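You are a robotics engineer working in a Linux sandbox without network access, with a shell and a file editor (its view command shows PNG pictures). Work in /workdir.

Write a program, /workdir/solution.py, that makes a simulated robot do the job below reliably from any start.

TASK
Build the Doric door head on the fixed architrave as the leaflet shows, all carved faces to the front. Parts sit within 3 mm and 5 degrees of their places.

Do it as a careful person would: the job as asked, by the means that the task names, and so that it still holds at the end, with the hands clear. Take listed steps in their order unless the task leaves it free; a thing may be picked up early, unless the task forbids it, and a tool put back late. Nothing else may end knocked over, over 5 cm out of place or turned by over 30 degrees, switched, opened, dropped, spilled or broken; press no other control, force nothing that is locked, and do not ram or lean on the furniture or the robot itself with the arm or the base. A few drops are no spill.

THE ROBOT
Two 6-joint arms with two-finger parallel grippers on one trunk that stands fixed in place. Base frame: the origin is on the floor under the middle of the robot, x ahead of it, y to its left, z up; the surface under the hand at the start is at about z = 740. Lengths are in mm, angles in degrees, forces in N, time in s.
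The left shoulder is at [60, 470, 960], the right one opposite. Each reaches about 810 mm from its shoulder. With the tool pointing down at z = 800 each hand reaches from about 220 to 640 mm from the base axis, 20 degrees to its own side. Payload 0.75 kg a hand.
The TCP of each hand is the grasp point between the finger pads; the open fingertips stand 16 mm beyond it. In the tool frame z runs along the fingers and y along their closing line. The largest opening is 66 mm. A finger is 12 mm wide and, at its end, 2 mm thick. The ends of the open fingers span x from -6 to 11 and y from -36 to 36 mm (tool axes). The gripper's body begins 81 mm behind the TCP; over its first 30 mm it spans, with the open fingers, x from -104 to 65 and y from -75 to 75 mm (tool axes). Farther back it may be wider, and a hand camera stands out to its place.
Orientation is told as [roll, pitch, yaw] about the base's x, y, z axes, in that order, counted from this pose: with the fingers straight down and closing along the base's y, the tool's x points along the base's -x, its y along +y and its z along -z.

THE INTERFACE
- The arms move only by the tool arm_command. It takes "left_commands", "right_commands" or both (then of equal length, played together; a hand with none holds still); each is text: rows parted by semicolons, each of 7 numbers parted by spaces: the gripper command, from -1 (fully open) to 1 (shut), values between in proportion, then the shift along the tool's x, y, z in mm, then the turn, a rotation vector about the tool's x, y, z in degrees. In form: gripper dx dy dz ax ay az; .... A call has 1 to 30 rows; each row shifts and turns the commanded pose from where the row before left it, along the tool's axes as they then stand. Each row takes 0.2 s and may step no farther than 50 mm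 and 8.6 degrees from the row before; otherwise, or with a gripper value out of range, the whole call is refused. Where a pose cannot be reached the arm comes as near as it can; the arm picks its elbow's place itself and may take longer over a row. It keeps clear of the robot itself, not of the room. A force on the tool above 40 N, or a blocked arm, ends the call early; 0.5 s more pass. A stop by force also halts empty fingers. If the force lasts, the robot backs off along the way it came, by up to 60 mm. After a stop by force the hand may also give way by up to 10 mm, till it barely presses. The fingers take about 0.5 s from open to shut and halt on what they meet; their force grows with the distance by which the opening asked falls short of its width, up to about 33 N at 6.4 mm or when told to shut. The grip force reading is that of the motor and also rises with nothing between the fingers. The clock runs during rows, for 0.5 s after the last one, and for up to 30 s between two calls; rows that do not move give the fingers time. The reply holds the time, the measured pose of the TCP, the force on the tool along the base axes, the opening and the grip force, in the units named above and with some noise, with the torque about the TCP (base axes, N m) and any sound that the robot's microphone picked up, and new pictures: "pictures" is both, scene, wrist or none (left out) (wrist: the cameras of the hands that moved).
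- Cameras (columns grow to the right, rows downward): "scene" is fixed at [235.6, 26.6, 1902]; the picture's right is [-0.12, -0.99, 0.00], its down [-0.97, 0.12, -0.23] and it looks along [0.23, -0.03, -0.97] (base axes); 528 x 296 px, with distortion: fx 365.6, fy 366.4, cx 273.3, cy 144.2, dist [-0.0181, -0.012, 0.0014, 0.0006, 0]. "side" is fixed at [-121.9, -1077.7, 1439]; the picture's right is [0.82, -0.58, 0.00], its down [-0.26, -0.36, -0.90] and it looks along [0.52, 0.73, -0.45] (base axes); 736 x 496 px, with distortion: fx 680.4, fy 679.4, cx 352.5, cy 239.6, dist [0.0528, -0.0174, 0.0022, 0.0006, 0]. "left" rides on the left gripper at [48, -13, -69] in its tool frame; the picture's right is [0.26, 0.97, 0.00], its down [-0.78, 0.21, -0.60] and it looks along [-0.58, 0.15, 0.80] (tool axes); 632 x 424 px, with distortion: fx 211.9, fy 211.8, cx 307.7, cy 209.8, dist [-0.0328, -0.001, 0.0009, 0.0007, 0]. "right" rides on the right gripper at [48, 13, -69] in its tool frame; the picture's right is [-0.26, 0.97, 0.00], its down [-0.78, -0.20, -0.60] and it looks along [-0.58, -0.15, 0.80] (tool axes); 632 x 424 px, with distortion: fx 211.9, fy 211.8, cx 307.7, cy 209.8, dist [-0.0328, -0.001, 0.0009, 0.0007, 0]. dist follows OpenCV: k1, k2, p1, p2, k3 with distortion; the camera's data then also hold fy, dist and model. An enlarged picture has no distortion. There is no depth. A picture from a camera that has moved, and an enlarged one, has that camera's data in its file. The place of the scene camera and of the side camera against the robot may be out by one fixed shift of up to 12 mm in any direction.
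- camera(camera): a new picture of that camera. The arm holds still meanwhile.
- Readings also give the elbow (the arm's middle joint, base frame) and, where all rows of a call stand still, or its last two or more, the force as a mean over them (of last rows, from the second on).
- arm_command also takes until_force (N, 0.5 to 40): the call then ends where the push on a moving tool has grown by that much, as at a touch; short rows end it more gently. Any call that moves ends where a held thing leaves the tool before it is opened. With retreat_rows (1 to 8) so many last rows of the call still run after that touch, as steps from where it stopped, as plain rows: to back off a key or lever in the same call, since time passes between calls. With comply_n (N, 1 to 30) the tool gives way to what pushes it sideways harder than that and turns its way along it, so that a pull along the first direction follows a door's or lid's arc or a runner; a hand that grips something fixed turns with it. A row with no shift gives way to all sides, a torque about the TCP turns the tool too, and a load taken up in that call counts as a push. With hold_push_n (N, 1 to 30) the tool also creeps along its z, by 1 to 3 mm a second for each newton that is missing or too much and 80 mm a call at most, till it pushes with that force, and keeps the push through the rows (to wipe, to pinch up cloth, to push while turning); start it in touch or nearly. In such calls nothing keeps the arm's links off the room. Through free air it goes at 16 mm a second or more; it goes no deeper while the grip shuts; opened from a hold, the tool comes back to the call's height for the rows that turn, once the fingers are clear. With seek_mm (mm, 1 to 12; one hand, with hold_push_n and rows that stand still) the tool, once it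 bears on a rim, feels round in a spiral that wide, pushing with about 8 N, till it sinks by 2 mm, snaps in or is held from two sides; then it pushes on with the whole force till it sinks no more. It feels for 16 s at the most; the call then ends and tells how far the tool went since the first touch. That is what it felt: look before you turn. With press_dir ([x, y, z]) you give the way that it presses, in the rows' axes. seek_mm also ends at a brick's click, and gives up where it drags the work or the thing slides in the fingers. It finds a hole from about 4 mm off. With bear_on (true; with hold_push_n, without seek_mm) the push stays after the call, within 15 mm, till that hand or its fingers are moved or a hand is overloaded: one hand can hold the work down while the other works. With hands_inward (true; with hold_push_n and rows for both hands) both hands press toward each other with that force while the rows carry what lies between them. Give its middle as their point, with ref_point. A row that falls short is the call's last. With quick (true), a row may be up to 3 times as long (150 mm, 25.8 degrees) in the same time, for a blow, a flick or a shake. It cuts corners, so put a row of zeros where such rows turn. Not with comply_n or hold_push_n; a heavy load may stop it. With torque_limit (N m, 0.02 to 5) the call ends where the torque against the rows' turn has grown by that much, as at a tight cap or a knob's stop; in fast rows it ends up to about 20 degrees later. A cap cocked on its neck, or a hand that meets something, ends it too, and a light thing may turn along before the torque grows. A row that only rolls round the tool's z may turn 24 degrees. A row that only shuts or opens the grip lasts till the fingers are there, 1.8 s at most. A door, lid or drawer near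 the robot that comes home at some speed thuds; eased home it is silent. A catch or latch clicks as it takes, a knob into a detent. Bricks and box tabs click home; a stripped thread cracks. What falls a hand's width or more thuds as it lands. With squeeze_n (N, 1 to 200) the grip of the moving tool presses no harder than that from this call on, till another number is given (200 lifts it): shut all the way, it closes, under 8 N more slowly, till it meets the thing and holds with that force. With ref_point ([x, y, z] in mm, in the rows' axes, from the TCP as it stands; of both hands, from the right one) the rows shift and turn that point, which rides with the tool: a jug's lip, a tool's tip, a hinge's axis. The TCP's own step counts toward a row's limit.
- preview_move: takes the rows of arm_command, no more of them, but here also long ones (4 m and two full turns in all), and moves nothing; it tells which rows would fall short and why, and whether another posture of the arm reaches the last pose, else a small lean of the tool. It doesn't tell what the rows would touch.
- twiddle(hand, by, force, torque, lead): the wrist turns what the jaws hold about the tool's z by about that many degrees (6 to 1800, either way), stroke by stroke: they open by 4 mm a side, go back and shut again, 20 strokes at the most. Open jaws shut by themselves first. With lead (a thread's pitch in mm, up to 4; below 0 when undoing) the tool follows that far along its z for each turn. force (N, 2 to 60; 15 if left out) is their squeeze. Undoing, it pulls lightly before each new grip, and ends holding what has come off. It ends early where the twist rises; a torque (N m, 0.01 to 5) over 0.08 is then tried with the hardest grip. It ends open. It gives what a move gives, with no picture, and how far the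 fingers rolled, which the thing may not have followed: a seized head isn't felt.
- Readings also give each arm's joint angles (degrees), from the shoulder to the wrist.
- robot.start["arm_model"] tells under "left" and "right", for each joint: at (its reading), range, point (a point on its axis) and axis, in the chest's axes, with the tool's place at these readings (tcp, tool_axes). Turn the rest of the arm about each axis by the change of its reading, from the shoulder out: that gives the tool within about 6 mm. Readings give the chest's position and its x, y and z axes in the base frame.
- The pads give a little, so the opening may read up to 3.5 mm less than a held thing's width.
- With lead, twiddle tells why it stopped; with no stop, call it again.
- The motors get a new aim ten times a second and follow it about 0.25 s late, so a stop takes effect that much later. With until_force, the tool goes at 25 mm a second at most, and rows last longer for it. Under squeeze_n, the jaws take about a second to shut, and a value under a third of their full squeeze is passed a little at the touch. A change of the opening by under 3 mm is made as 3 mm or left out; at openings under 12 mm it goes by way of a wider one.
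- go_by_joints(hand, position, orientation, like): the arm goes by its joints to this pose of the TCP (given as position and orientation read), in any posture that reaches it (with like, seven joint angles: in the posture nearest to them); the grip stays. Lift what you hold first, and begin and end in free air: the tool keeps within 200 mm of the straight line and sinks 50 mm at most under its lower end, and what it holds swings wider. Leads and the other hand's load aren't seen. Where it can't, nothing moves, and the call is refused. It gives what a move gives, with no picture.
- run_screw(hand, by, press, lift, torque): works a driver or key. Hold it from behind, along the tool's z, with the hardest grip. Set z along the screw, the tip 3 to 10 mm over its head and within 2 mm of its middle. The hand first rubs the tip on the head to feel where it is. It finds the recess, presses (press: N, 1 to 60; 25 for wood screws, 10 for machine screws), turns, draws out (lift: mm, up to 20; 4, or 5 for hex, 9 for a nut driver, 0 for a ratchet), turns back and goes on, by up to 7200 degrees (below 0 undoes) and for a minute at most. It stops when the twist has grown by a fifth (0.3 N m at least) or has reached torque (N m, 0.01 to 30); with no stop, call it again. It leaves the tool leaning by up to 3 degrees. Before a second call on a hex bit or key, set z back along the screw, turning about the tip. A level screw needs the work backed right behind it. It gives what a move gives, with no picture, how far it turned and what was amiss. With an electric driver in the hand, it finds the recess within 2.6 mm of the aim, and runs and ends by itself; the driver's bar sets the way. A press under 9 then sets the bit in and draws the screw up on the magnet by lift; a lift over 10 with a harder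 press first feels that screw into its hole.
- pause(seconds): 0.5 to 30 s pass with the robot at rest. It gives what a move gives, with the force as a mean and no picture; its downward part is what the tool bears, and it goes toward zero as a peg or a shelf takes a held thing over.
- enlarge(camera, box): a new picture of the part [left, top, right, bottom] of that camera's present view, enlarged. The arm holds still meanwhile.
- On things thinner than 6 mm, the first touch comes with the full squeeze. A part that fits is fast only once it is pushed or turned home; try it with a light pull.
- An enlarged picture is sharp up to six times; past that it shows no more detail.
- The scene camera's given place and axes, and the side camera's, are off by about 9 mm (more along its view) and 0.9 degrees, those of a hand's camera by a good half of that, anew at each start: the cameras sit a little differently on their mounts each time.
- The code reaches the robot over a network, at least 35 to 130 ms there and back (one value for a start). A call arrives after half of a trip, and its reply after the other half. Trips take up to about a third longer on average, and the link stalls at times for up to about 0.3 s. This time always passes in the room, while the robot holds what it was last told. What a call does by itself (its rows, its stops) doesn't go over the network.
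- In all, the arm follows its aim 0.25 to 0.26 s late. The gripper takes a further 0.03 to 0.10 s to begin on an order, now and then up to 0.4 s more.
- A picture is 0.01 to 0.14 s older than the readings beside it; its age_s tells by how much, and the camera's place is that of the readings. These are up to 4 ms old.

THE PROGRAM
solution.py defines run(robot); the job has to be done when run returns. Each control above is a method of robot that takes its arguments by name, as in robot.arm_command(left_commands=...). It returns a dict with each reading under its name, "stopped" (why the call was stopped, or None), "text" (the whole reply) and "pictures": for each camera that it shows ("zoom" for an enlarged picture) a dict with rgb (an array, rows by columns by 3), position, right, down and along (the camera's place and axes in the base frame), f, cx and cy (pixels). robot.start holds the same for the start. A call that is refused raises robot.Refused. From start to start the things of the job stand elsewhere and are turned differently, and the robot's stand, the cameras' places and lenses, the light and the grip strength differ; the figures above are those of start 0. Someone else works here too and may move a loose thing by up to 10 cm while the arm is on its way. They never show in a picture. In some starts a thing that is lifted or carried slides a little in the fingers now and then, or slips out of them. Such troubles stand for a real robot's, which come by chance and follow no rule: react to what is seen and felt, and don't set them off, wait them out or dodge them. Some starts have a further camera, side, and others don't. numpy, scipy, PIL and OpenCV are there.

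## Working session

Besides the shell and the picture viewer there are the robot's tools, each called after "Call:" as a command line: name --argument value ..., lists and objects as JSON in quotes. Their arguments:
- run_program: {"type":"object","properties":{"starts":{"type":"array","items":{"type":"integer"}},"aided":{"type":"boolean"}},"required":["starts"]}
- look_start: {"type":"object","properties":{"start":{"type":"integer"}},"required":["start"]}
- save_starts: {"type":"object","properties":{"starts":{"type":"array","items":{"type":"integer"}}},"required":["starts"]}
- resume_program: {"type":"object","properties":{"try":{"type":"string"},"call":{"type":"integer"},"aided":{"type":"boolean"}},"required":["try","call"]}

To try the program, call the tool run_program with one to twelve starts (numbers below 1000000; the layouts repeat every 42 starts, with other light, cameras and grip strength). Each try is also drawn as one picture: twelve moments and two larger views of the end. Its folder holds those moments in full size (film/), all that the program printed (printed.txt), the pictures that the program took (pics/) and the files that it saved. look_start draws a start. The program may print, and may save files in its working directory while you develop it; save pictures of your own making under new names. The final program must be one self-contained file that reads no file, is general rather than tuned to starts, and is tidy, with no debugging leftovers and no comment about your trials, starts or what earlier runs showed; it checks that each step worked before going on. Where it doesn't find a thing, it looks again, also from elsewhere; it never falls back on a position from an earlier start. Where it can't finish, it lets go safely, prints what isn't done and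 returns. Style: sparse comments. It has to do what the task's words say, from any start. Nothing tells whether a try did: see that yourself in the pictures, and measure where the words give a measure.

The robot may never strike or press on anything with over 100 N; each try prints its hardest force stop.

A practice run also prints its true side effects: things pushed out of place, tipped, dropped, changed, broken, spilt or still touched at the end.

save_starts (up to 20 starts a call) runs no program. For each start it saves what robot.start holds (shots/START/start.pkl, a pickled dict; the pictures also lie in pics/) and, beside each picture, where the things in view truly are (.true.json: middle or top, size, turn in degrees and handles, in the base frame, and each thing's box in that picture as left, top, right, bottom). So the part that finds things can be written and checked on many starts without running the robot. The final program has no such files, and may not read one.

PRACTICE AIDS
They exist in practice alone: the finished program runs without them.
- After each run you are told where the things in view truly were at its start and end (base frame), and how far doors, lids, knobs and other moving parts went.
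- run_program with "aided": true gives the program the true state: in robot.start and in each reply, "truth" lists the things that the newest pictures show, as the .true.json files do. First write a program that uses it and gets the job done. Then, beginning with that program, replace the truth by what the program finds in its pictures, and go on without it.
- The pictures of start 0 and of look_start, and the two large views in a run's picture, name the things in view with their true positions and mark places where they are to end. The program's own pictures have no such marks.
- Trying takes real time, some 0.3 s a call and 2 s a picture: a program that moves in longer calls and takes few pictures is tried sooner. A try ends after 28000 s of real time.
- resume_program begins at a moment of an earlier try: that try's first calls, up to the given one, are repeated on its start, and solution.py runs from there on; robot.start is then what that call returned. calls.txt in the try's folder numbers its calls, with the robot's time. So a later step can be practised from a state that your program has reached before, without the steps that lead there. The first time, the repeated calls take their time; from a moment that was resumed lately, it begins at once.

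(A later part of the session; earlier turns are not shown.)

```bash
cd /workdir; cat src/job.py
```

```text
from handling import *
from scipy.optimize import linear_sum_assignment


# ---------------------------------------------------------------- the job

class Job(Hands):
    REGRASP, PATIENCE = 7.0, 24
    TROUBLES = Setback, ValueError, LookupError, cv2.error

    def costs_at(self, body, T, obstacles, lift=40, grasps=None, taking=False):
        return np.array([(grasps or GRASPS[body.kind]).costs(arm, body.moved(T), obstacles, lift, taking=taking) for arm in self.both])

    def start_costs(self, body):
        return self.costs_at(body, body.T, self.obstacles(self.both, body), taking=True)

    def seat_costs(self, body, index):
        seat, obstacles = self.seat_pose(body.kind, index), self.obstacles(self.both, body)
        costs = [self.costs_at(body, raised(seat, stop), obstacles, ENTRY[body.kind] + 12 - stop) + stop / (25 if stop > 6 else 3)
                 for stop in STOPS.get(body.kind, (0,))]
        return np.min(costs, 0) + GRASPS[body.kind].blindness(body.shape)

    def stands(self, body, rests, obstacles):
        """Poses in which a part could be put down on a free spot of the table."""
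        grid, spots = lattice(range(275, 451, 25), range(-325, 326, 25), [TABLE_Z]), []
        room = obstacles.clearance(grid[:, None], 85) - np.abs(grid[:, 1]) / 20
        last_seen = [T[:3, 3] for kind, T in self.lost.items() if len(self.parts(kind)) < COUNTS[kind]]
        for i in np.argsort(-room):
            if room[i] > 25 and all(norm(grid[i] - spot) > 110 for spot in spots + last_seen):
                spots.append(grid[i])
        for R, spot, yaw in product(rests, spots, range(0, 360, 30)):
            T = laid(body.shape, rz(yaw) @ R, spot)
            if obstacles.clearance(apply(T, body.shape.P[::40])) > 22:
                yield T

    def stages(self, body, obstacles):
        """Free places for a board in front of the work and in line with it."""
        for x, y in product(range(255, 440, 15), range(-90, 91, 45)):
            T = laid(body.shape, self.frame.T[:3, :3], vec(x, self.frame.T[1, 3] + y, TABLE_Z))
            if obstacles.clearance(apply(T, body.shape.P[::20])) > 10:
                yield T

    def detour(self, body, start, finish):
        """The cheapest first grasp and stand from which the part can be seated after one or two regrasps."""
        obstacles = self.obstacles(self.both, body)
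        poses, costs = [], []
        for rests in (RESTS[:1], RESTS[1:]):
            more = list(self.stands(body, rests, obstacles))
            poses, costs = poses + more, costs + [self.costs_at(body, T, obstacles) for T in more]
            table, onward = np.array(costs), finish
            for _ in range(2):
                by_stand = table + (table + onward).min((1, 2), keepdims=True) + self.REGRASP
                onward = by_stand.min(0)
                if np.isfinite((start + onward).min()):
                    side, g = np.unravel_index((start + onward).argmin(), start.shape)
                    return (start + onward).min(), side, g, poses[by_stand[:, side, g].argmin()]
        return np.inf, None, None, None

    def advance(self, kind):
        """Seats one more part of a kind, or brings it nearer to that."""
        loose = [b for b in self.loose(kind) if b.perched] or self.loose(kind)
        for body in loose:
            index = self.entered(body)
            if index is not None and self.reseated[kind, index] % 3 and self.press(body, index):
                return self.check_seat(body, index)
        seats = self.free_seats(kind)
        starts, ends = [self.start_costs(b) for b in loose], [self.seat_costs(loose[0], i) for i in seats]
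        direct = np.array([[(start + end).min() for end in ends] for start in starts])
        staged = np.add.outer(*([min(c.min(), 50) for c in costs] for costs in (starts, ends))) + self.REGRASP + 5
        best = np.minimum(direct, staged)
        i, j = min(zip(*linear_sum_assignment(best)), key=lambda p: best[p] - ends[p[1]].min())
        body, stand = loose[i], None
        side, g = np.unravel_index((starts[i] + ends[j]).argmin(), ends[j].shape)
        if direct[i, j] > staged[i, j] - 3:
            cost, *choice = self.detour(body, starts[i], ends[j])
            if cost < direct[i, j]:
                side, g, stand = choice
            elif np.isinf(direct[i, j]):
                if self.clear_round([body], 80) or self.shove(body):
                    return
                raise Setback('no grasp is found for a %s' % kind)
        note('PLAN', kind, seats[j], direct[i, j], staged[i, j], starts[i][side, g], ends[j][side, g], stand is not None)  #D
        self.move(body, GRASPS[kind], {self.both[side]: g}, stand, seats[j])

    def move_off(self, body, wanted, gap=0):
        """Puts a small part down elsewhere, `gap` mm clear of the wanted places; False if it can't be."""
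        obstacles, start = self.obstacles(self.both, body).plus(wanted), self.start_costs(body)
        if np.isinf(start.min()):
            return False
        plans = [(start + self.costs_at(body, T, obstacles) + sum(apart(T, body.T)) / 50 + 2 * (T[0, 3] < 330), T)
                 for T in self.stands(body, [body.lie], obstacles) if Obstacles(wanted).clearance(T[None, :3, 3], 200) > gap + 30]
        costs, stand = min(plans, key=lambda p: p[0].min(), default=(start + np.inf, None))
        if np.isinf(costs.min()):
            return False
        side, g = np.unravel_index(costs.argmin(), costs.shape)
        self.move(body, GRASPS[body.kind], {self.both[side]: g}, stand)
        return True

    def clear_round(self, wanted, gap):
        """Moves off the nearest of the small parts that lie within `gap` mm of the wanted places; False if there is none."""
        room = Obstacles(wanted)
        gaps = {b: room.clearance(apply(b.T, b.shape.corners), 200) for b in self.loose(*SMALL) if b not in wanted}
        return any(gaps[b] < gap and self.move_off(b, wanted, gap) for b in sorted(gaps, key=gaps.get))

    def shove(self, body):
        """Pushes a part that can't be grasped to a freer place; False if it can't be."""
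        obstacles, P, plans = self.obstacles(self.both, body), apply(body.T, body.shape.P[::9]), []
        for heading in range(0, 360, 20):
            way, poses = rz(heading)[:, 1], shoves(body, heading)
            costs = self.costs_at(body, body.T, obstacles, 40, poses)
            for by in range(20, 180, 20):
                T, room = at(*way * by) @ body.T, obstacles.clearance(P + way * by, 60)
                costs = np.maximum(costs, self.costs_at(body, T, obstacles, 40, poses))
                if np.isinf(costs.min()) or room < min(obstacles.clearance(P) - 2, 3):
                    break
                if by % 40 == 0:
                    then = min(self.costs_at(body, T, obstacles, taking=True).min(), 15) - room / 15
                    side, g = np.unravel_index(costs.argmin(), costs.shape)
                    cost = costs.min() + then + by / 50 + abs(T[0, 3] - 400) / 50
                    plans.append((cost, self.both[side], body.T @ poses.T[g], way * (by + 10)))
        if not plans:
            return False
        cost, arm, start, shift = min(plans, key=lambda p: p[0])
        note('SHOVE', body.kind, body.middle, cost, arm.name, start[:3, 3], start[:3, 2], shift)  #D
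        arm.opening = 0
        self.travel(arm, lifted(arm, start, self.overlap(body, start) + 25))
        self.look(arm, skip=body)
        self.glide({arm: start}, 8)
        if self.settle({arm: start}, (3, 3, 2), 2) < 3:
            self.glide({arm: at(*shift) @ start}, 6, learn=0)
        self.take_stock()
        return True

    def make_room(self):
        """Moves a part off that would be hard to take beside the grown work; False if there is none."""
        standing = [b for b in self.bodies if b not in self.loose(*COUNTS)]
        for kinds in (('triglyph', 'panel'), ('band', 'dentil')):
            built = [Body(k, self.seat_pose(k, i, True)) for k in kinds for i in range(COUNTS[k])]
            for body in self.loose(kinds[1]):
                now, later = (self.costs_at(body, body.T, Obstacles(standing + more), taking=True).min() for more in ([], built))
                if later > max(4, now + 1.5):
                    hindered = self.start_costs(body).min() > min(later - 1, now + 3)
                    if hindered and self.clear_round([body], 80) or self.move_off(body, built):
                        return True
        return False

    def drag(self, body, cost):
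        """Draws a board along the table by its end to where it costs less to take; False if it can't be."""
        ends, obstacles = BOARDS[body.kind], self.obstacles(self.both, body)
        start, plans = self.costs_at(body, body.T, obstacles, 40, ends), []
        for way in (-1, 1):
            for by in range(20, 260, 20):
                T = body.T @ at(way * by)
                if obstacles.clearance(apply(T, body.shape.P[::5])) < min(obstacles.clearance(apply(body.T, body.shape.P[::5])) - 2, 6):
                    break
                then = self.costs_at(body, T, obstacles).min()
                if then < cost - 2 and by > 50:
                    plans.append((start + self.costs_at(body, T, obstacles, 40, ends) + 2 * then + by / 100, way * by))
        costs, by = min(plans, key=lambda p: p[0].min(), default=(start + np.inf, 0))
        if np.isinf(costs.min()):
            return False
        side, g = np.unravel_index(costs.argmin(), costs.shape)
        arm, R = self.both[side], body.T[:3, :3]
        note('DRAG', body.kind, by)  #D
        if self.pick(body, ends, {arm: g}):
            self.glide({arm: at(*(R[:, 0] * by + 2 * UP)) @ arm.tool()}, 8, learn=0)
            self.leave([arm], R)
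        return True

    def advance_board(self, kind):
        """Seats a board with both hands, or lays it down with one where both can take it."""
        body, ends = self.parts(kind)[0], BOARDS[kind]
        obstacles, seat = self.obstacles(self.both, body), self.seat_pose(kind)
        finish = self.costs_at(body, seat, obstacles, ENTRY[kind] + 16, ends)
        costs = finish + self.costs_at(body, body.T, obstacles, 40, ends)
        note('PLAN', kind, costs.min(1), finish.min(1))  #D
        if (costs.min(1) < finish.min(1) + 8).all():
            return self.move(body, ends, dict(zip(self.both, costs.argmin(1))), seat=0)
        start, plans = self.costs_at(body, body.T, obstacles), []
        lane = [body, body.moved(body.T @ at(-220 * np.sign(body.T[0, 0])))]
        if start.min() > 5 and (self.drag(body, start.min()) or self.clear_round(lane, 12)):
            return
        for T in self.stages(body, obstacles):
            one = start + self.costs_at(body, T, obstacles)
            two = (finish + self.costs_at(body, T, obstacles, 40, ends)).min(1).sum()
            tight = 30 / obstacles.clearance(apply(T, body.shape.P[::20])) + abs(T[1, 3] - seat[1, 3]) / 100
            plans.append((one.min() + two + tight, *np.unravel_index(one.argmin(), one.shape), T))
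        cost, side, g, stand = min(plans, key=lambda p: p[0], default=(np.inf, 0, 0, 0))
        if np.isfinite(cost):
            self.move(body, GRASPS[kind], {self.both[side]: g}, stand)
        elif not self.clear_round([body, body.moved(at(270 - seat[0, 3], 0, TABLE_Z - seat[2, 3]) @ seat)], 25):
            raise Setback('no grasp is found for the %s' % kind)

    def move(self, body, grasps, chosen, stand=None, seat=None):
        arms = list(chosen)
        try:
            if not self.pick(body, grasps, chosen):
                return
            self.lift_clear(arms)
            self.check_holds(arms)
            if stand is not None:
                return self.put_down(arms, stand)
            self.carry(arms, raised(self.seat_pose(body.kind, seat), ENTRY[body.kind] + 13))
            self.insert(arms, seat)
        except Setback:
            for g in chosen.values():
                grasps.distrust(g)
            raise

    def set_aside(self, arms):
        """Puts what the hands hold down on a free spot, unless it has gone into a seat."""
        body = arms[0].held
        if self.entered(body) is not None:
            body.doubtful = True
            return self.let_go(arms)
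        for arm in arms:
            arm.bias = np.zeros(6)
        obstacles, P = self.obstacles(arms), apply(body.T, body.shape.P[::9])
        if min(obstacles.clearance(P), P[:, 2].min() - TABLE_Z) < 25:
            self.lift_clear(arms)
        for arm in arms:
            self.check_hold(arm)
        ways = [([body.lie], (0,))] if body.kind in BOARDS else [([body.lie], (0,)), (RESTS[:1], SWINGS), (RESTS, SWINGS)]
        for rests, swings in ways:
            stands, grasps = list(self.stands(body, rests, obstacles)), [held_as(arm, swings) for arm in arms]
            if body.kind in BOARDS:
                stands += list(self.stages(body, obstacles))
            for drop in DROPS:
                costs = [sum(g.costs(arm, body.moved(raised(T, drop)), obstacles, 30, 0).min() for arm, g in zip(arms, grasps))
                         + apart(T, body.T)[1] / 30 + apart(T, body.T)[0] / 200 for T in stands]
                if np.isfinite(costs).any():
                    return self.put_down(arms, stands[np.argmin(costs)])
        raise Setback('there is no place for the %s' % body.kind)

    def clear_hands(self):
        for arm in self.both:
            if arm.held and arm.gap < 12:
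                body, arm.held = arm.held, None
                if not any(other.held for other in self.both):
                    self.remove(body)
                self.withdraw(arm)
        holders = [arm for arm in self.both if arm.held]
        if holders:
            self.set_aside(holders)
        for arm in self.both:
            if not arm.parked:
                self.withdraw(arm)
        for arm in self.both:
            if not arm.parked:
                self.park(arm)

    def take_stock(self):
        self.clear_hands()
        self.survey()

    def audit(self, kind):
        """Looks over the seated parts of a kind from the front before they are covered."""
        for arm in self.both:
            parts = [b for b in self.parts(kind) if arm.side * (b.middle[1] - self.frame.T[1, 3] - 5) > 0]
            middles = np.array([b.middle for b in parts])
            self.watch(arm, middles.mean(0))
            self.look(arm, np.vstack([middles + (0, s * 50, s * 50) for s in (-1, 1)]))
            for b in [b for b in parts if self.miss(b, b.seat) > self.tolerance(kind, b.seat)]:
                self.confirm(b, b.seat, [arm])
        self.audited.add(kind)

    def look_over(self, spot, rank=0, focus=None, skip=None):
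        """Looks down at a spot with the nearer hand or else the other; False if neither has a view."""
        for arm in sorted(self.both, key=lambda arm: -arm.side * spot[1]):
            views = self.views(arm, spot, 50)
            if views:
                arm.opening = arm.OPEN
                self.travel(arm, views[7 * rank % len(views)])
                self.look(arm, focus, skip)
                return True
        return False

    def check_seat(self, body, index):
        nearer = self.both[int(body.middle[1] < self.frame.T[1, 3])]
        self.confirm(body, index, self.both if body.kind in BOARDS else [nearer])

    def adopt(self, body):
        """Takes note of a stray part, which may have fallen into a seat."""
        self.add(body)
        index = self.entered(body)
        if index is not None:
            self.check_seat(body, index)

    def examine(self, body):
        """Takes a close look at a part that has come to lie somewhere new, for it may lean or lie on something."""
        body.doubtful, flat = False, body.T
        index = self.entered(body) if body.seat is None else body.seat
        if index is not None:
            return self.check_seat(body, index)
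        line = np.linspace(body.middle, self.eye, 100)[:25]
        near = Obstacles([b for b in self.bodies if b is not body]).clearance(line[:, None]) < 20
        ends = line[[0, np.flatnonzero(near).max(initial=0)]]
        focus = np.vstack([end + lattice(*[(-1, 1)] * 3) * body.shape.hi[0] for end in ends])
        for rank in range(3):
            body.T = flat
            if not self.look_over(ends.mean(0), rank, focus, body):
                return
            fit = self.inspect(body, LYING)
            if fit.score > 0.4 and fit.support > 10:
                return
            if body.kind in BOARDS:
                leans = [laid(body.shape, flat[:3, :3] @ ry(a) @ rx(b), np.r_[body.middle[:2], TABLE_Z])
                         for a, b in product(range(-24, 25, 2), range(-40, 41, 10))]
                return self.inspect(body, spread(4, 3), self.likeliest(body, leans, spread(6, 5)))
            self.bodies.remove(body)
            found = self.locate(body.kind)
            if found:
                return self.adopt(found)
            self.bodies.append(body)
            if fit.score > 0.3 and fit.support > 10:
                return
        self.bodies.remove(body)

    def search(self, kind):
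        """Looks for a missing part with the hands' cameras: along the work first, then over the table."""
        top = max(apply(b.T, b.shape.corners)[:, 2].max() for b in self.bodies if b is self.frame or b.seat is not None)
        spots = [apply(self.frame.T, vec(x, y, z)) for y, z in ((0, top - TABLE_Z), (-50, 20)) for x in (-120, 120)]
        spots += [vec(x, y, TABLE_Z) for x, y in ((280, -150), (280, 150), *product((420, 680), (-380, 380)))]
        self.searches += 1
        for spot in spots if kind not in BOARDS else ():
            body = self.look_over(spot, self.searches - 1) and self.locate(kind)
            if body:
                self.searches = 0
                return self.adopt(body)
        raise Setback('a %s is missing' % kind)

    def undone(self):
        return {kind: n - sum(b.seat is not None for b in self.parts(kind)) for kind, n in COUNTS.items()}

    def step(self):
        """Does the next thing that is to be done."""
        kind = next(k for k, n in self.undone().items() if n)
        for body in self.bodies:
            if body.doubtful:
                return self.examine(body)
        for body in self.parts('panel'):
            if body.seat is not None and {body.seat, body.seat + 1} & set(self.free_seats('triglyph')):
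                body.seat = None
        covered = dict(band='panel', corona='dentil').get(kind)
        if covered and covered not in self.audited:
            return self.audit(covered)
        if not self.all_in_place():
            raise Setback('a part has been moved')
        for other, count in COUNTS.items():
            needed = other == kind and not self.loose(kind)
            if len(self.parts(other)) < count and (needed or not self.searches):
                return self.search(other)
        for body in self.loose(*SMALL):
            if body.perched and body.kind != kind and (self.move_off(body, []) or self.shove(body)):
                return
        if kind in BOARDS:
            self.advance_board(kind)
        elif kind == 'dentil' or not self.make_room():
            self.advance(kind)

    def prepare(self):
        for arm in self.both:
            self.park(arm)
        if not self.frame:
            self.first_survey()
        for arm in self.both:
            if not arm.calibrated:
                self.calibrate(arm)

    def work(self):
        """Goes on until all is seated, or until many steps in a row have seated nothing."""
        fewest, idle, trouble = sum(COUNTS.values()), 0, False
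        while fewest and idle < self.PATIENCE:
            try:
                if not all(arm.calibrated for arm in self.both):
                    self.prepare()
                elif trouble:
                    self.take_stock()
                trouble = False
                keep('state', self)  #D
                self.step()
            except (*self.TROUBLES, self.robot.Refused) as setback:
                keep('setback', setback)  #D
                print('Setback:', setback)
                trouble = True
            left = sum(self.undone().values())
            fewest, idle = min(left, fewest), idle + 1 if left >= fewest else 0

    def finish(self):
        """Takes the hands clear and tells what is left to do."""
        for attempt in range(4):
            try:
                holders = [arm for arm in self.both if arm.held]
                if holders and attempt:
                    self.put_down_anyhow(holders)
                self.clear_hands()
                break
            except (*self.TROUBLES, self.robot.Refused) as setback:
                print('Setback:', setback)
        left = ', '.join('%d x %s' % (n, kind) for kind, n in self.undone().items() if n)
        print('Not seated: ' + left if left else 'The door head is built.')


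def run(robot):
    job = Job(robot)
    job.work()
    job.finish()
```

```bash
cd /workdir; ls runs | tail -14; cat dev/top.py | head -60; cat dev/ends.py; cat dev/drv.sh; cat dev/b.sh
```

```text
071_start132
072_start111
073_start111
074_start111
075_start133
075_start134
075_start135
075_start136
075_start137
075_start138
075_start139
075_start140
075_start141
075_start142
"measures corona and crown in a run's last hand pictures, against the parts below them"
import sys,glob,json,re;sys.path.insert(0,'/workdir/v')
from solution_065 import *
from PIL import Image
def load(p):
    d=json.load(open(p[:-4]+'.json'));d['rgb']=np.array(Image.open(p).convert('RGB'));return Picture(d)
for r in sorted(sum([glob.glob('/workdir/runs/'+p) for p in sys.argv[1:]],[])):
    ps=sorted(glob.glob(r+'/pics/*.png'),key=lambda p:int(p.split('/')[-1].split('_')[0]));out=r.split('/')[-1]
    for side,s in (('left',-1),('right',1)):
        i=max(k for k,p in enumerate(ps) if p.endswith(side+'.png'))
        pics=[load(ps[i])]+([load(ps[i+1])] if i+1<len(ps) and ps[i+1].endswith('zoom.png') else [])
        best=None
        for y0 in (-20,-120,80):
            F=pose(rz(-90),(570,y0,740));band=F@at(0,BAND_Y,FRIEZE_Z+FRIEZE_H);co=band@at(0,CORONA_Y,BAND_H);cr=co@at(0,CROWN_Y,CORONA_H)
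            B=[Body('architrave',F),Body('band',band),Body('corona',co),Body('crown',cr)]+[Body('triglyph',F@at(x,0,FRIEZE_Z)) for x in TENONS]
            B+=[Body('panel',F@at(x,0,FRIEZE_Z)) for x in (-114,0,114)]+[Body('dentil',band@at(x,-21.4,SLOT_Z)@DROOP) for x in SLOTS]
            C=pics[0].given;doubt=spread(20,5)
            tool=C@inv(camera_pose(dict(position=[48,13*s,-69],right=[-.26*s,.97,0],down=[-.78,-.2*s,-.6],along=[-.58,-.15*s,.8])));fg=fingers(tool,66)
            for st in rough_poses(pics[0],C,B,fg,50,vec(-6,-3,0,3,6),vec(-15,0,15),keep=6):
                f=Fit(pics[:1],st,(C,doubt),B,{},fg,(5,4,3,2.2,1.5,1),150)
                if best is None or f.support>best[0].support: best=f,B,fg
        f,B,fg=best
        pri={b:(b.T,spread((0.3,0.3,0.15),0.2)) for b in B[1:]};pri.update({b:(b.T,spread(2,0.5)) for b in B[2:4]})
        f=Fit(pics,f.C,(f.C,spread(4,2)),B,pri,fg,(3,2,1.4,1,0.8),400)
        out+=' | %s %.2f'%(side[0],f.score)
        for b in B[2:4]:
            e=offset(f.T[b],b.T,apply(b.T,vec(190*s,0,0)));out+=' %s %+.1f %+.1f %+.1f (%.1f, %.1f°)'%(b.kind[:3],*e[:3],norm(e[:3]),norm(e[3:]))
    print(out,flush=True)
import sys,glob
from PIL import Image,ImageDraw
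runs=sorted(sum([glob.glob('/workdir/runs/'+p) for p in sys.argv[1:]],[]))
W=Image.new('RGB',(1280,250*((len(runs)+1)//2)))
for i,r in enumerate(runs):
    im=Image.open(r+'/film.png');w,h=im.size
    t=im.crop((0,h-460,w,h)).resize((640,230));W.paste(t,(640*(i%2),250*(i//2)+18));ImageDraw.Draw(W).text((640*(i%2)+4,250*(i//2)+3),r.split('/')[-1])
W.save('/workdir/v/ends.png')
#!/bin/bash
# writes a dev driver; argument: extra arguments of drive
printf "import sys;sys.path.insert(0,'/workdir/dev')\nfrom harness import *\ndef run(robot): drive(robot$1)\n" > /workdir/solution.py
#!/bin/bash
bash /workdir/dev/brief.sh "$@" | sed -E 's/s{3,}/S/g; s/f{3,}/F/g; s/ t[0-9]+ / /; s/-0\. /0 /g; s/ 0\. / 0 /g' | cut -c1-230
```

```bash
cd /workdir; cat src/planning.py
```

```text
from overhead import *


# ---------------------------------------------------------------- room for the hand

def finger_points():
    points = []
    for z in (16, 12, 8, 3, -3, -10, -18, -27, -36, -45, -58):
        s = min((16 - z) / 60, 1)
        xs = np.linspace(-4 - 24 * s, 10 + 18 * s, 3 + int(4 * s))
        points += [(x, 0, z) for x in xs] + [(x, 2 + 24 * s, z) for x in xs[::2]]
    return np.array(points)


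FINGER, LENS = finger_points(), vec(48, 0, -69)
PALM = np.vstack([lattice(np.linspace(-36, 30, 6), np.linspace(-78, 78, 12), [-69]), lattice([-36, 30], np.linspace(-78, 78, 9), [-102]),
                  lattice([35, 48, 62], [-27, -13, 0, 13, 27], [-68, -80, -93]),
                  lattice(np.linspace(-119, -59, 5), [-24, -8, 8, 24], [-87, -137]), lattice([-119], [-24, 0, 24], [-112]),
                  *(np.c_[circle(0, 0, 42, 10), np.full(10, z)] for z in (-125, -160, -200, -240))])


def hand_points(opening):
    one = FINGER + (0, opening / 2, 0)
    return np.vstack([one, one * (1, -1, 1), PALM])


class Obstacles:
    """Upright boxes over the footprints of things; all that lies under a top counts as solid."""

    def __init__(self, bodies, fixtures=()):
        rows = []
        for corners in [apply(b.T, piece) for b in bodies for piece in b.shape.pieces] + list(fixtures):
            (x, y), (a, b), turn = cv2.minAreaRect(corners[:, :2].astype('f4'))
            rows.append((x, y, a / 2, b / 2, np.cos(turn * RAD), np.sin(turn * RAD), corners[:, 2].max()))
        self.boxes = np.array(rows, 'f4').reshape(-1, 7)

    def plus(self, bodies):
        more = Obstacles(bodies)
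        more.boxes = np.vstack([self.boxes, more.boxes])
        return more

    def landings(self, shape, turns, start, ray):
        """For each turn, the pose in which a part that comes along a ray first bears on something."""
        P = (shape.P[::len(shape.P) // 50] - shape.middle) @ turns.transpose(0, 2, 1)
        way = np.zeros(len(turns))
        for _ in range(16):
            X = P + (start + way[:, None] * ray)[:, None]
            way += np.maximum(np.minimum(self.clearance(X) + 2, (TABLE_Z - X[..., 2].min(1)) / ray[2]), 0)
        return [pose(R, start + t * ray - R @ shape.middle) for R, t in zip(turns, way)]

    def clearance(self, P, most=30.0):
        """The least distance of each set of points (..., n, 3) from the boxes."""
        flat = P.reshape(-1, 3).astype('f4')
        best = np.full(len(flat), most, 'f4')
        lo, hi = flat.min(0) - most, flat.max(0) + most
        for x, y, a, b, c, s, top in self.boxes:
            wx, wy = abs(c) * a + abs(s) * b, abs(s) * a + abs(c) * b
            if top > lo[2] and x + wx > lo[0] and x - wx < hi[0] and y + wy > lo[1] and y - wy < hi[1]:
                i = np.flatnonzero(flat[:, 2] < top + most)
                dx, dy, dz = flat[i, 0] - x, flat[i, 1] - y, flat[i, 2] - top
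                d = np.array([np.abs(c * dx + s * dy) - a, np.abs(c * dy - s * dx) - b, dz])
                best[i] = np.minimum(best[i], np.sqrt((np.maximum(d, 0) ** 2).sum(0)) + np.minimum(d.max(0), 0))
        return best.reshape(P.shape[:-1]).min(-1)


# ---------------------------------------------------------------- grasps

def pinches(axis, width, centres, risk, angles, play=6.0, skews=(0,), tips=(0,), backs=(0,)):
    """Grasps that close along an axis of a part, with the pads at the centres, turned about that axis by the angles.

    With `skews` and `tips` the fingers come askew by so many degrees, and turn or tip the standing part as they shut;
    `backs` make the grip shallower by so many mm.
    """
    e, start = np.eye(3)[axis], -UP if axis < 2 else vec(0, 1, 0)
    rows = []
    for centre, angle, flip, skew, tip, back in product(centres, angles, (1, -1), skews, tips, backs):
        z = rot(angle * e) @ start
        T = pose(np.array([np.cross(flip * e, z), flip * e, z]).T, centre - back * z) @ at(*-PAD)
        taking = nudge(T, vec(0, 0, 0, tip, 0, skew), vec(*centre))
        rows.append((T, taking, width, min(width + 2 * play, Arm.OPEN), risk + abs(skew) / 20 + abs(tip) / 12 + back / 3))
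    return rows


class Grasps:
    """Tool poses in a part's frame when holding and when taking it, with width, opening to come with, and risk."""

    def __init__(self, *groups):
        self.T, self.taking, self.width, self.opening, self.risk = (np.array(c, float) for c in zip(*sum(groups, [])))
        self.points = np.array([np.vstack([hand_points(opening), hand_points(width)[:2 * len(FINGER)]])
                                for opening, width in zip(self.opening, self.width)], 'f4')

    def distrust(self, g):
        P = apply(self.taking, PALM[::25])
        self.risk += 1.5 * np.exp(-(norm(P - P[g]).mean(1) / 30) ** 2)

    def blindness(self, shape):
        """The risk that comes of the camera's standing too steeply over the part to see its foot."""
        eye = apply(self.T, LENS[None])[:, 0]
        beside = np.maximum(eye - shape.hi, shape.lo - eye)[:, :2].max(1)
        return np.maximum(28 - np.arctan2(beside, eye[:, 2]) / RAD, 0) / 3

    def costs(self, arm, body, obstacles, lift=0.0, least=1.1, taking=False):
        """How awkward each grasp is for a part that is also to be held `lift` mm higher."""
        tools = body.T @ (self.taking if taking else self.T)
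        q = np.array([arm.joints(raised(tools, h)) for h in (0, lift)])
        usable = arm.chain.allows(q).all(0) & (tools[:, 2, 2] < -0.2)
        if taking and (body.T[2, 2] < 0.9 or body.perched):
            usable &= (self.taking == self.T).all((1, 2))
        i = np.flatnonzero(usable)
        P = apply(tools[i].astype('f4'), self.points[i])
        above = P[..., 2].min(1, initial=np.inf) > TABLE_Z + least + 0.7
        i, P, cost = i[above], P[above], np.full(len(tools), np.inf)
        if len(i):
            q, (blades, palm, shut) = q[:, i], np.split(P, [2 * len(FINGER), -2 * len(FINGER)], 1)
            around = obstacles.plus([body])
            room = np.min([around.clearance(blades, 10), 0.6 * around.clearance(palm, 16), obstacles.clearance(shut, 10) + 1], 0)
            strain = (np.maximum(55 - q[..., 2].min(0), 0) / 12) ** 2 + np.maximum(25 - q[..., 4].min(0), 0) / 6
            strain += np.maximum(np.abs(q[0, :, 5]) - 110, 0) / 60 + np.maximum(np.abs(q[0, :, 3]) - 90, 0) / 30
            cost[i] = np.where(room > least, self.risk[i] + strain + 1.5 * (1 + tools[i, 2, 2]) + 5 / np.maximum(room, 1), np.inf)
        return cost


def swung(deg):
    return pose(ry(deg), PAD) @ at(*-PAD)


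def held_as(arm, swings=(0,)):
    """The present grasp, as it would be with the part swung about the pads by so many degrees."""
    tools = [inv(arm.hold) @ swung(swing) for swing in swings]
    return Grasps([(T, T, arm.gap, arm.release, abs(swing)) for T, swing in zip(tools, swings)])


def shoves(body, heading):
    """Poses of the shut fingers behind a part that is to be pushed along the y axis turned by the heading."""
    frame = inv(body.T) @ pose(rz(heading), body.middle)
    _, rear, foot = apply(inv(frame), body.shape.corners).min(0)
    rows = pinches(1, 0, [(0, rear - gap, foot + 14) for gap in (9, 20)], 0, TILTS[::3], 0, tips=(-20, 0, 20, 40))
    return Grasps([(frame @ T, frame @ T, 0, 0, 0) for _, T, *_ in rows])


def presses(x, y, z):
    """Poses of the shut fingers with their lowest edge 4 mm over a spot on a part."""
    rows = []
    for heading, tilt, roll in product((-30, 0, 30), range(0, 61, 10), range(0, 360, 90)):
        R = rz(heading) @ rx(tilt) @ rz(roll) @ DOWN
        P = hand_points(0) @ R.T
        T = pose(R, vec(x, y, z + 4) - P[P[:, 2] < P[:, 2].min() + 0.5].mean(0))
        rows.append((T, T, 0, 0, abs(heading) / 60))
    return Grasps(rows)


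ROUND, TILTS = np.arange(0, 360, 10), np.arange(-60, 61, 5)
SWINGS, DROPS = (0, -12, 12, -24, 24, -36, 36, -48, 48), (0, 8, 20)
GRASPS = dict(
    triglyph=Grasps(pinches(0, 52, [(0, -7, 53), (0, 7, 53)], 0.3, ROUND), pinches(0, 52, [(0, 0, 33)], 0.6, ROUND),
                    pinches(1, 40, [(0, 0, 53), (0, 0, 33)], 0.3, ROUND), pinches(1, 40, [(-15, 0, 53), (15, 0, 53)], 0.6, TILTS)),
    panel=Grasps(pinches(1, 33, [(0, 0.6, 50)], 0.9, np.arange(-75, 76, 5)),
                 pinches(1, 33, [(x, 0.6, 42) for x in (-8, 0, 8)], 0.4, np.arange(-75, 76, 5)),
                 pinches(1, 33, [(0, 0.6, 32.5)], 0.6, ROUND),
                 pinches(1, 28.1, [(x, 3.05, 57.5) for x in (-23, 23)], 1.2, np.arange(-75, 76, 5), 8),
                 pinches(1, 33, [(0, 0.6, 42)], 1.0, (-60, -50, -40, -30, 30, 40, 50, 60), 16, (-45, -35, -25, -15, 15, 25, 35, 45)),
                 pinches(1, 33, [(0, 0.6, 45)], 1.0, range(-45, 46, 15), 16, (-20, 0, 20), (-30, -22, -14, 14, 22, 30)),
                 pinches(0, 61.1, [(0, 15, 32.5), (0, 17.5, 32.5), (0, -14, 32.5), (0, -15.8, 32.5)], 5.0, ROUND)),
    dentil=Grasps(pinches(0, 28, [(0, -13, 15)], 0, range(-60, 26, 5), 5), pinches(0, 28, [(0, -14.5, 15.5)], 0, range(30, 66, 5), 5),
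                  pinches(0, 28, [(0, -9, 11.5)], 0.7, ROUND, 5, backs=(0, 4)),
                  pinches(1, 27.7, [(0, -4.05, 15), (0, -4.05, 11.5)], 0.7, ROUND, 5, backs=(0, 4)),
                  pinches(2, 23, [(0, -7, 11.5), (0, -3, 11.5)], 0.7, ROUND, 5, backs=(0, 4)),
                  pinches(0, 28, [(0, -9, 14)], 2.5, TILTS[::2], 10, (-30, -15, 15, 30)),
                  pinches(1, 27.7, [(0, -4.05, 14)], 3.0, TILTS[::2], 10, (-30, -15, 15, 30))))
PRESSES = dict(triglyph=presses(0, 0, 78), panel=presses(0, 3, 65), dentil=presses(0, 1, 23))


def board_grasps(kind, width, z):
    """For one hand near the middle, and for two at the ends, where the cameras had best look past the ends."""
    half = SHAPES[kind].hi[0]
    GRASPS[kind] = Grasps(*(pinches(1, width, [(x, 0, z)], (x / 20) ** 2, TILTS) for x in range(-45, 46, 15)))
    ends = Grasps(pinches(1, width, [(s * (half - d), 0, z) for s in (-1, 1) for d in (20, 35, 50)], 0, TILTS))
    ends.risk += np.maximum(half + 50 - np.abs(apply(ends.T, LENS[None])[:, 0, 0]), 0) / 15
    return ends


BOARDS = dict(band=board_grasps('band', 42, 26), corona=board_grasps('corona', 58, 13.5), crown=board_grasps('crown', 57.8, 20))


# ---------------------------------------------------------------- paths

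def ease(t):
    t = np.clip(t, 0, 1)
    return t * t * (3 - 2 * t)


def lifted(arm, T, by, reach=585):
    """The tool so much higher, and drawn in as far as the wrist's reach then demands."""
    wrist = T[:3, 3] - T[:3, 2] * Chain.HAND - apply(arm.base(), arm.chain.shoulder)
    out = np.sqrt(max(max(norm(wrist), reach) ** 2 - (wrist[2] + by) ** 2, 1))
    return at(*wrist[:2] * min(out / norm(wrist[:2]) - 1, 0), by) @ T


def stride(arm, elbow):
    """The longest step in mm; a stretched arm that carries a board turns speed into readings of force."""
    return np.clip(0.4 * (elbow - 40), 3, 22) if arm.held and arm.held.kind in BOARDS else 44


STEPS = np.linspace(0, 1, 41)
ACROSS, ARCH = ease((STEPS - 0.12) / 0.76), ease(STEPS / 0.3) * ease((1 - STEPS) / 0.3)
HEIGHTS = (0, 15, 30, 50, 75, 100, 130, 165, 200)
BOWS = sorted(product(HEIGHTS, (0, 50, 110)), key=lambda b: b[0] + 1.5 * b[1])


def timed(arms, tools, P, obstacles, margin=1.0):
    """Joint paths through the tool poses, slow at both ends; None unless they are in reach and keep the points P clear."""
    q = np.array([arm.joints(T) for arm, T in zip(arms, tools)])
    jumps = np.abs(np.diff(q, axis=1)).max((0, 2))
    if jumps.max() > 25 or not arms[0].chain.allows(q[:, 4:-4], 8).all():
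        return None
    room = np.minimum(obstacles.clearance(P), P[..., 2].min(1) - TABLE_Z)
    gone = [norm(P - P[i]).mean(1) for i in (0, -1)]
    need = np.minimum(20, np.minimum(room[0] + 0.15 * gone[0], room[-1] + 0.15 * gone[1]) - 2)
    if (room < np.minimum(need, margin * need)).any():
        return None
    elbow = q[:, 1:, 2].min(0)
    top_step, top_turn = stride(arms[0], elbow), np.clip(0.12 * (elbow - 25), 2.5, 10)
    pace = np.maximum(norm(np.diff(P, axis=0)).max(1) / np.minimum(10 + 0.3 * np.minimum(*gone)[1:], top_step),
                      np.maximum(jumps / 10, np.abs(np.diff(q[..., :3], axis=1)).max((0, 2)) / top_turn))
    clock = np.r_[0, np.cumsum(pace + 1e-6)]
    ticks = np.linspace(0, clock[-1], int(clock[-1]) + 2)[1:]
    return {arm: list(np.array([np.interp(ticks, clock, joint) for joint in path.T]).T) for arm, path in zip(arms, q)}


def route(arm, start, end, obstacles, points, margin=1.0, bows=BOWS):
    """A joint path that bows up and back as little as it needs to keep the points (tool frame) clear; None if there is none."""
    by_joints = [arm.tool(start + k * (end - start)) for k in ACROSS]
    upright = [pose(blend(by_joints[0], by_joints[-1], k)[:3, :3], T[:3, 3]) for k, T in zip(ACROSS, by_joints)]
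    heavy = arm.held and arm.held.kind in BOARDS
    ways = [upright] if heavy else [upright, by_joints] if arm.held else [by_joints]
    for (height, back), plain in product(bows, ways):
        tools = np.array([lifted(arm, at(-back * h) @ T, height * h, 550 if heavy else 585) for T, h in zip(plain, ARCH)])
        paths = timed([arm], [tools], apply(tools, points), obstacles, margin)
        if paths:
            return paths[arm]
    return None


def shared_route(arms, goal, obstacles):
    """The same for a board that both hands hold."""
    body = arms[0].held
    points = np.vstack([body.shape.P[::12]] + [apply(inv(arm.hold), hand_points(arm.gap)) for arm in arms])
    starts = [arm.tool() @ arm.hold for arm in arms]
    lead = np.abs(goal[2, 3] - starts[0][2, 3]) * (ease(STEPS / 0.5) - ACROSS)[::1 if goal[2, 3] > starts[0][2, 3] else -1]
    for margin, height in product((1, 0.5), HEIGHTS):
        poses = [np.array([raised(blend(T, goal, k), h) for k, h in zip(ACROSS, lead + height * ARCH)]) for T in starts]
        paths = timed(arms, [T @ inv(arm.hold) for arm, T in zip(arms, poses)], apply(poses[0], points), obstacles, margin)
        if paths:
            return paths
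    return None
```

```bash
cd /workdir; (timeout 560 python dev/top.py '075_start13*' > v/top75a.txt 2>&1 &) ; timeout 560 python dev/top.py '075_start140' '075_start141' > v/top75b.txt 2>&1; sleep 100; cat v/top75a.txt v/top75b.txt; python dev/ends.py '075_*'; ls runs/075_start142
```

```text
075_start133 | l 0.48 cor +0.3 +0.3 +0.1 (0.4, 0.1°) cro -3.1 -0.7 +0.4 (3.2, 0.5°) | r 0.49 cor -1.4 +1.7 +0.5 (2.2, 0.2°) cro +0.1 +1.6 -0.3 (1.6, 0.1°)
075_start134 | l 0.48 cor -0.0 +1.2 +0.0 (1.2, 0.3°) cro -0.4 +1.2 -0.4 (1.4, 0.4°) | r 0.51 cor +0.8 +0.5 -0.8 (1.2, 0.1°) cro -0.6 +1.2 -1.0 (1.7, 0.4°)
075_start135 | l 0.61 cor -0.3 +0.1 +0.0 (0.3, 0.0°) cro -0.3 +0.7 -0.2 (0.8, 0.1°) | r 0.51 cor +0.1 -0.6 +0.6 (0.8, 0.1°) cro +0.8 +0.2 +0.2 (0.9, 0.2°)
075_start136 | l 0.56 cor -0.0 +0.3 +0.1 (0.3, 0.0°) cro +1.4 +0.8 -0.2 (1.6, 0.1°) | r 0.48 cor +0.4 +0.1 -0.3 (0.6, 0.1°) cro +1.8 -1.1 +1.3 (2.5, 0.2°)
075_start137 | l 0.55 cor +0.1 -0.1 -0.1 (0.2, 0.1°) cro -4.8 -0.4 +0.2 (4.8, 1.0°) | r 0.43 cor -2.1 +1.7 +0.8 (2.9, 0.2°) cro +1.0 +1.4 -0.2 (1.7, 0.2°)
075_start138 | l 0.53 cor +0.1 +0.3 -0.2 (0.4, 0.1°) cro +0.3 +1.1 +0.0 (1.1, 0.1°) | r 0.44 cor +0.3 +0.5 +0.6 (0.8, 0.1°) cro +0.6 +0.4 +1.5 (1.7, 0.4°)
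075_start139 | l 0.52 cor -0.3 -0.3 -0.0 (0.4, 0.0°) cro +0.6 -0.3 +0.5 (0.9, 0.0°) | r 0.45 cor +0.0 -0.4 -0.1 (0.4, 0.0°) cro +1.0 -1.3 -0.2 (1.7, 0.1°)
075_start140 | l 0.50 cor +0.2 -0.3 -0.1 (0.4, 0.1°) cro +0.7 +0.2 +0.8 (1.1, 0.0°) | r 0.42 cor +0.3 -0.3 -0.1 (0.4, 0.0°) cro +0.8 -1.0 -0.2 (1.3, 0.1°)
075_start141 | l 0.61 cor -0.2 -0.3 -0.1 (0.4, 0.0°) cro +0.0 -0.3 -0.2 (0.4, 0.1°) | r 0.49 cor +0.2 -0.4 +0.0 (0.4, 0.0°) cro +0.5 -1.2 +0.6 (1.5, 0.2°)
calls.txt
film
film.png
pics
printed.txt
solution.py
```

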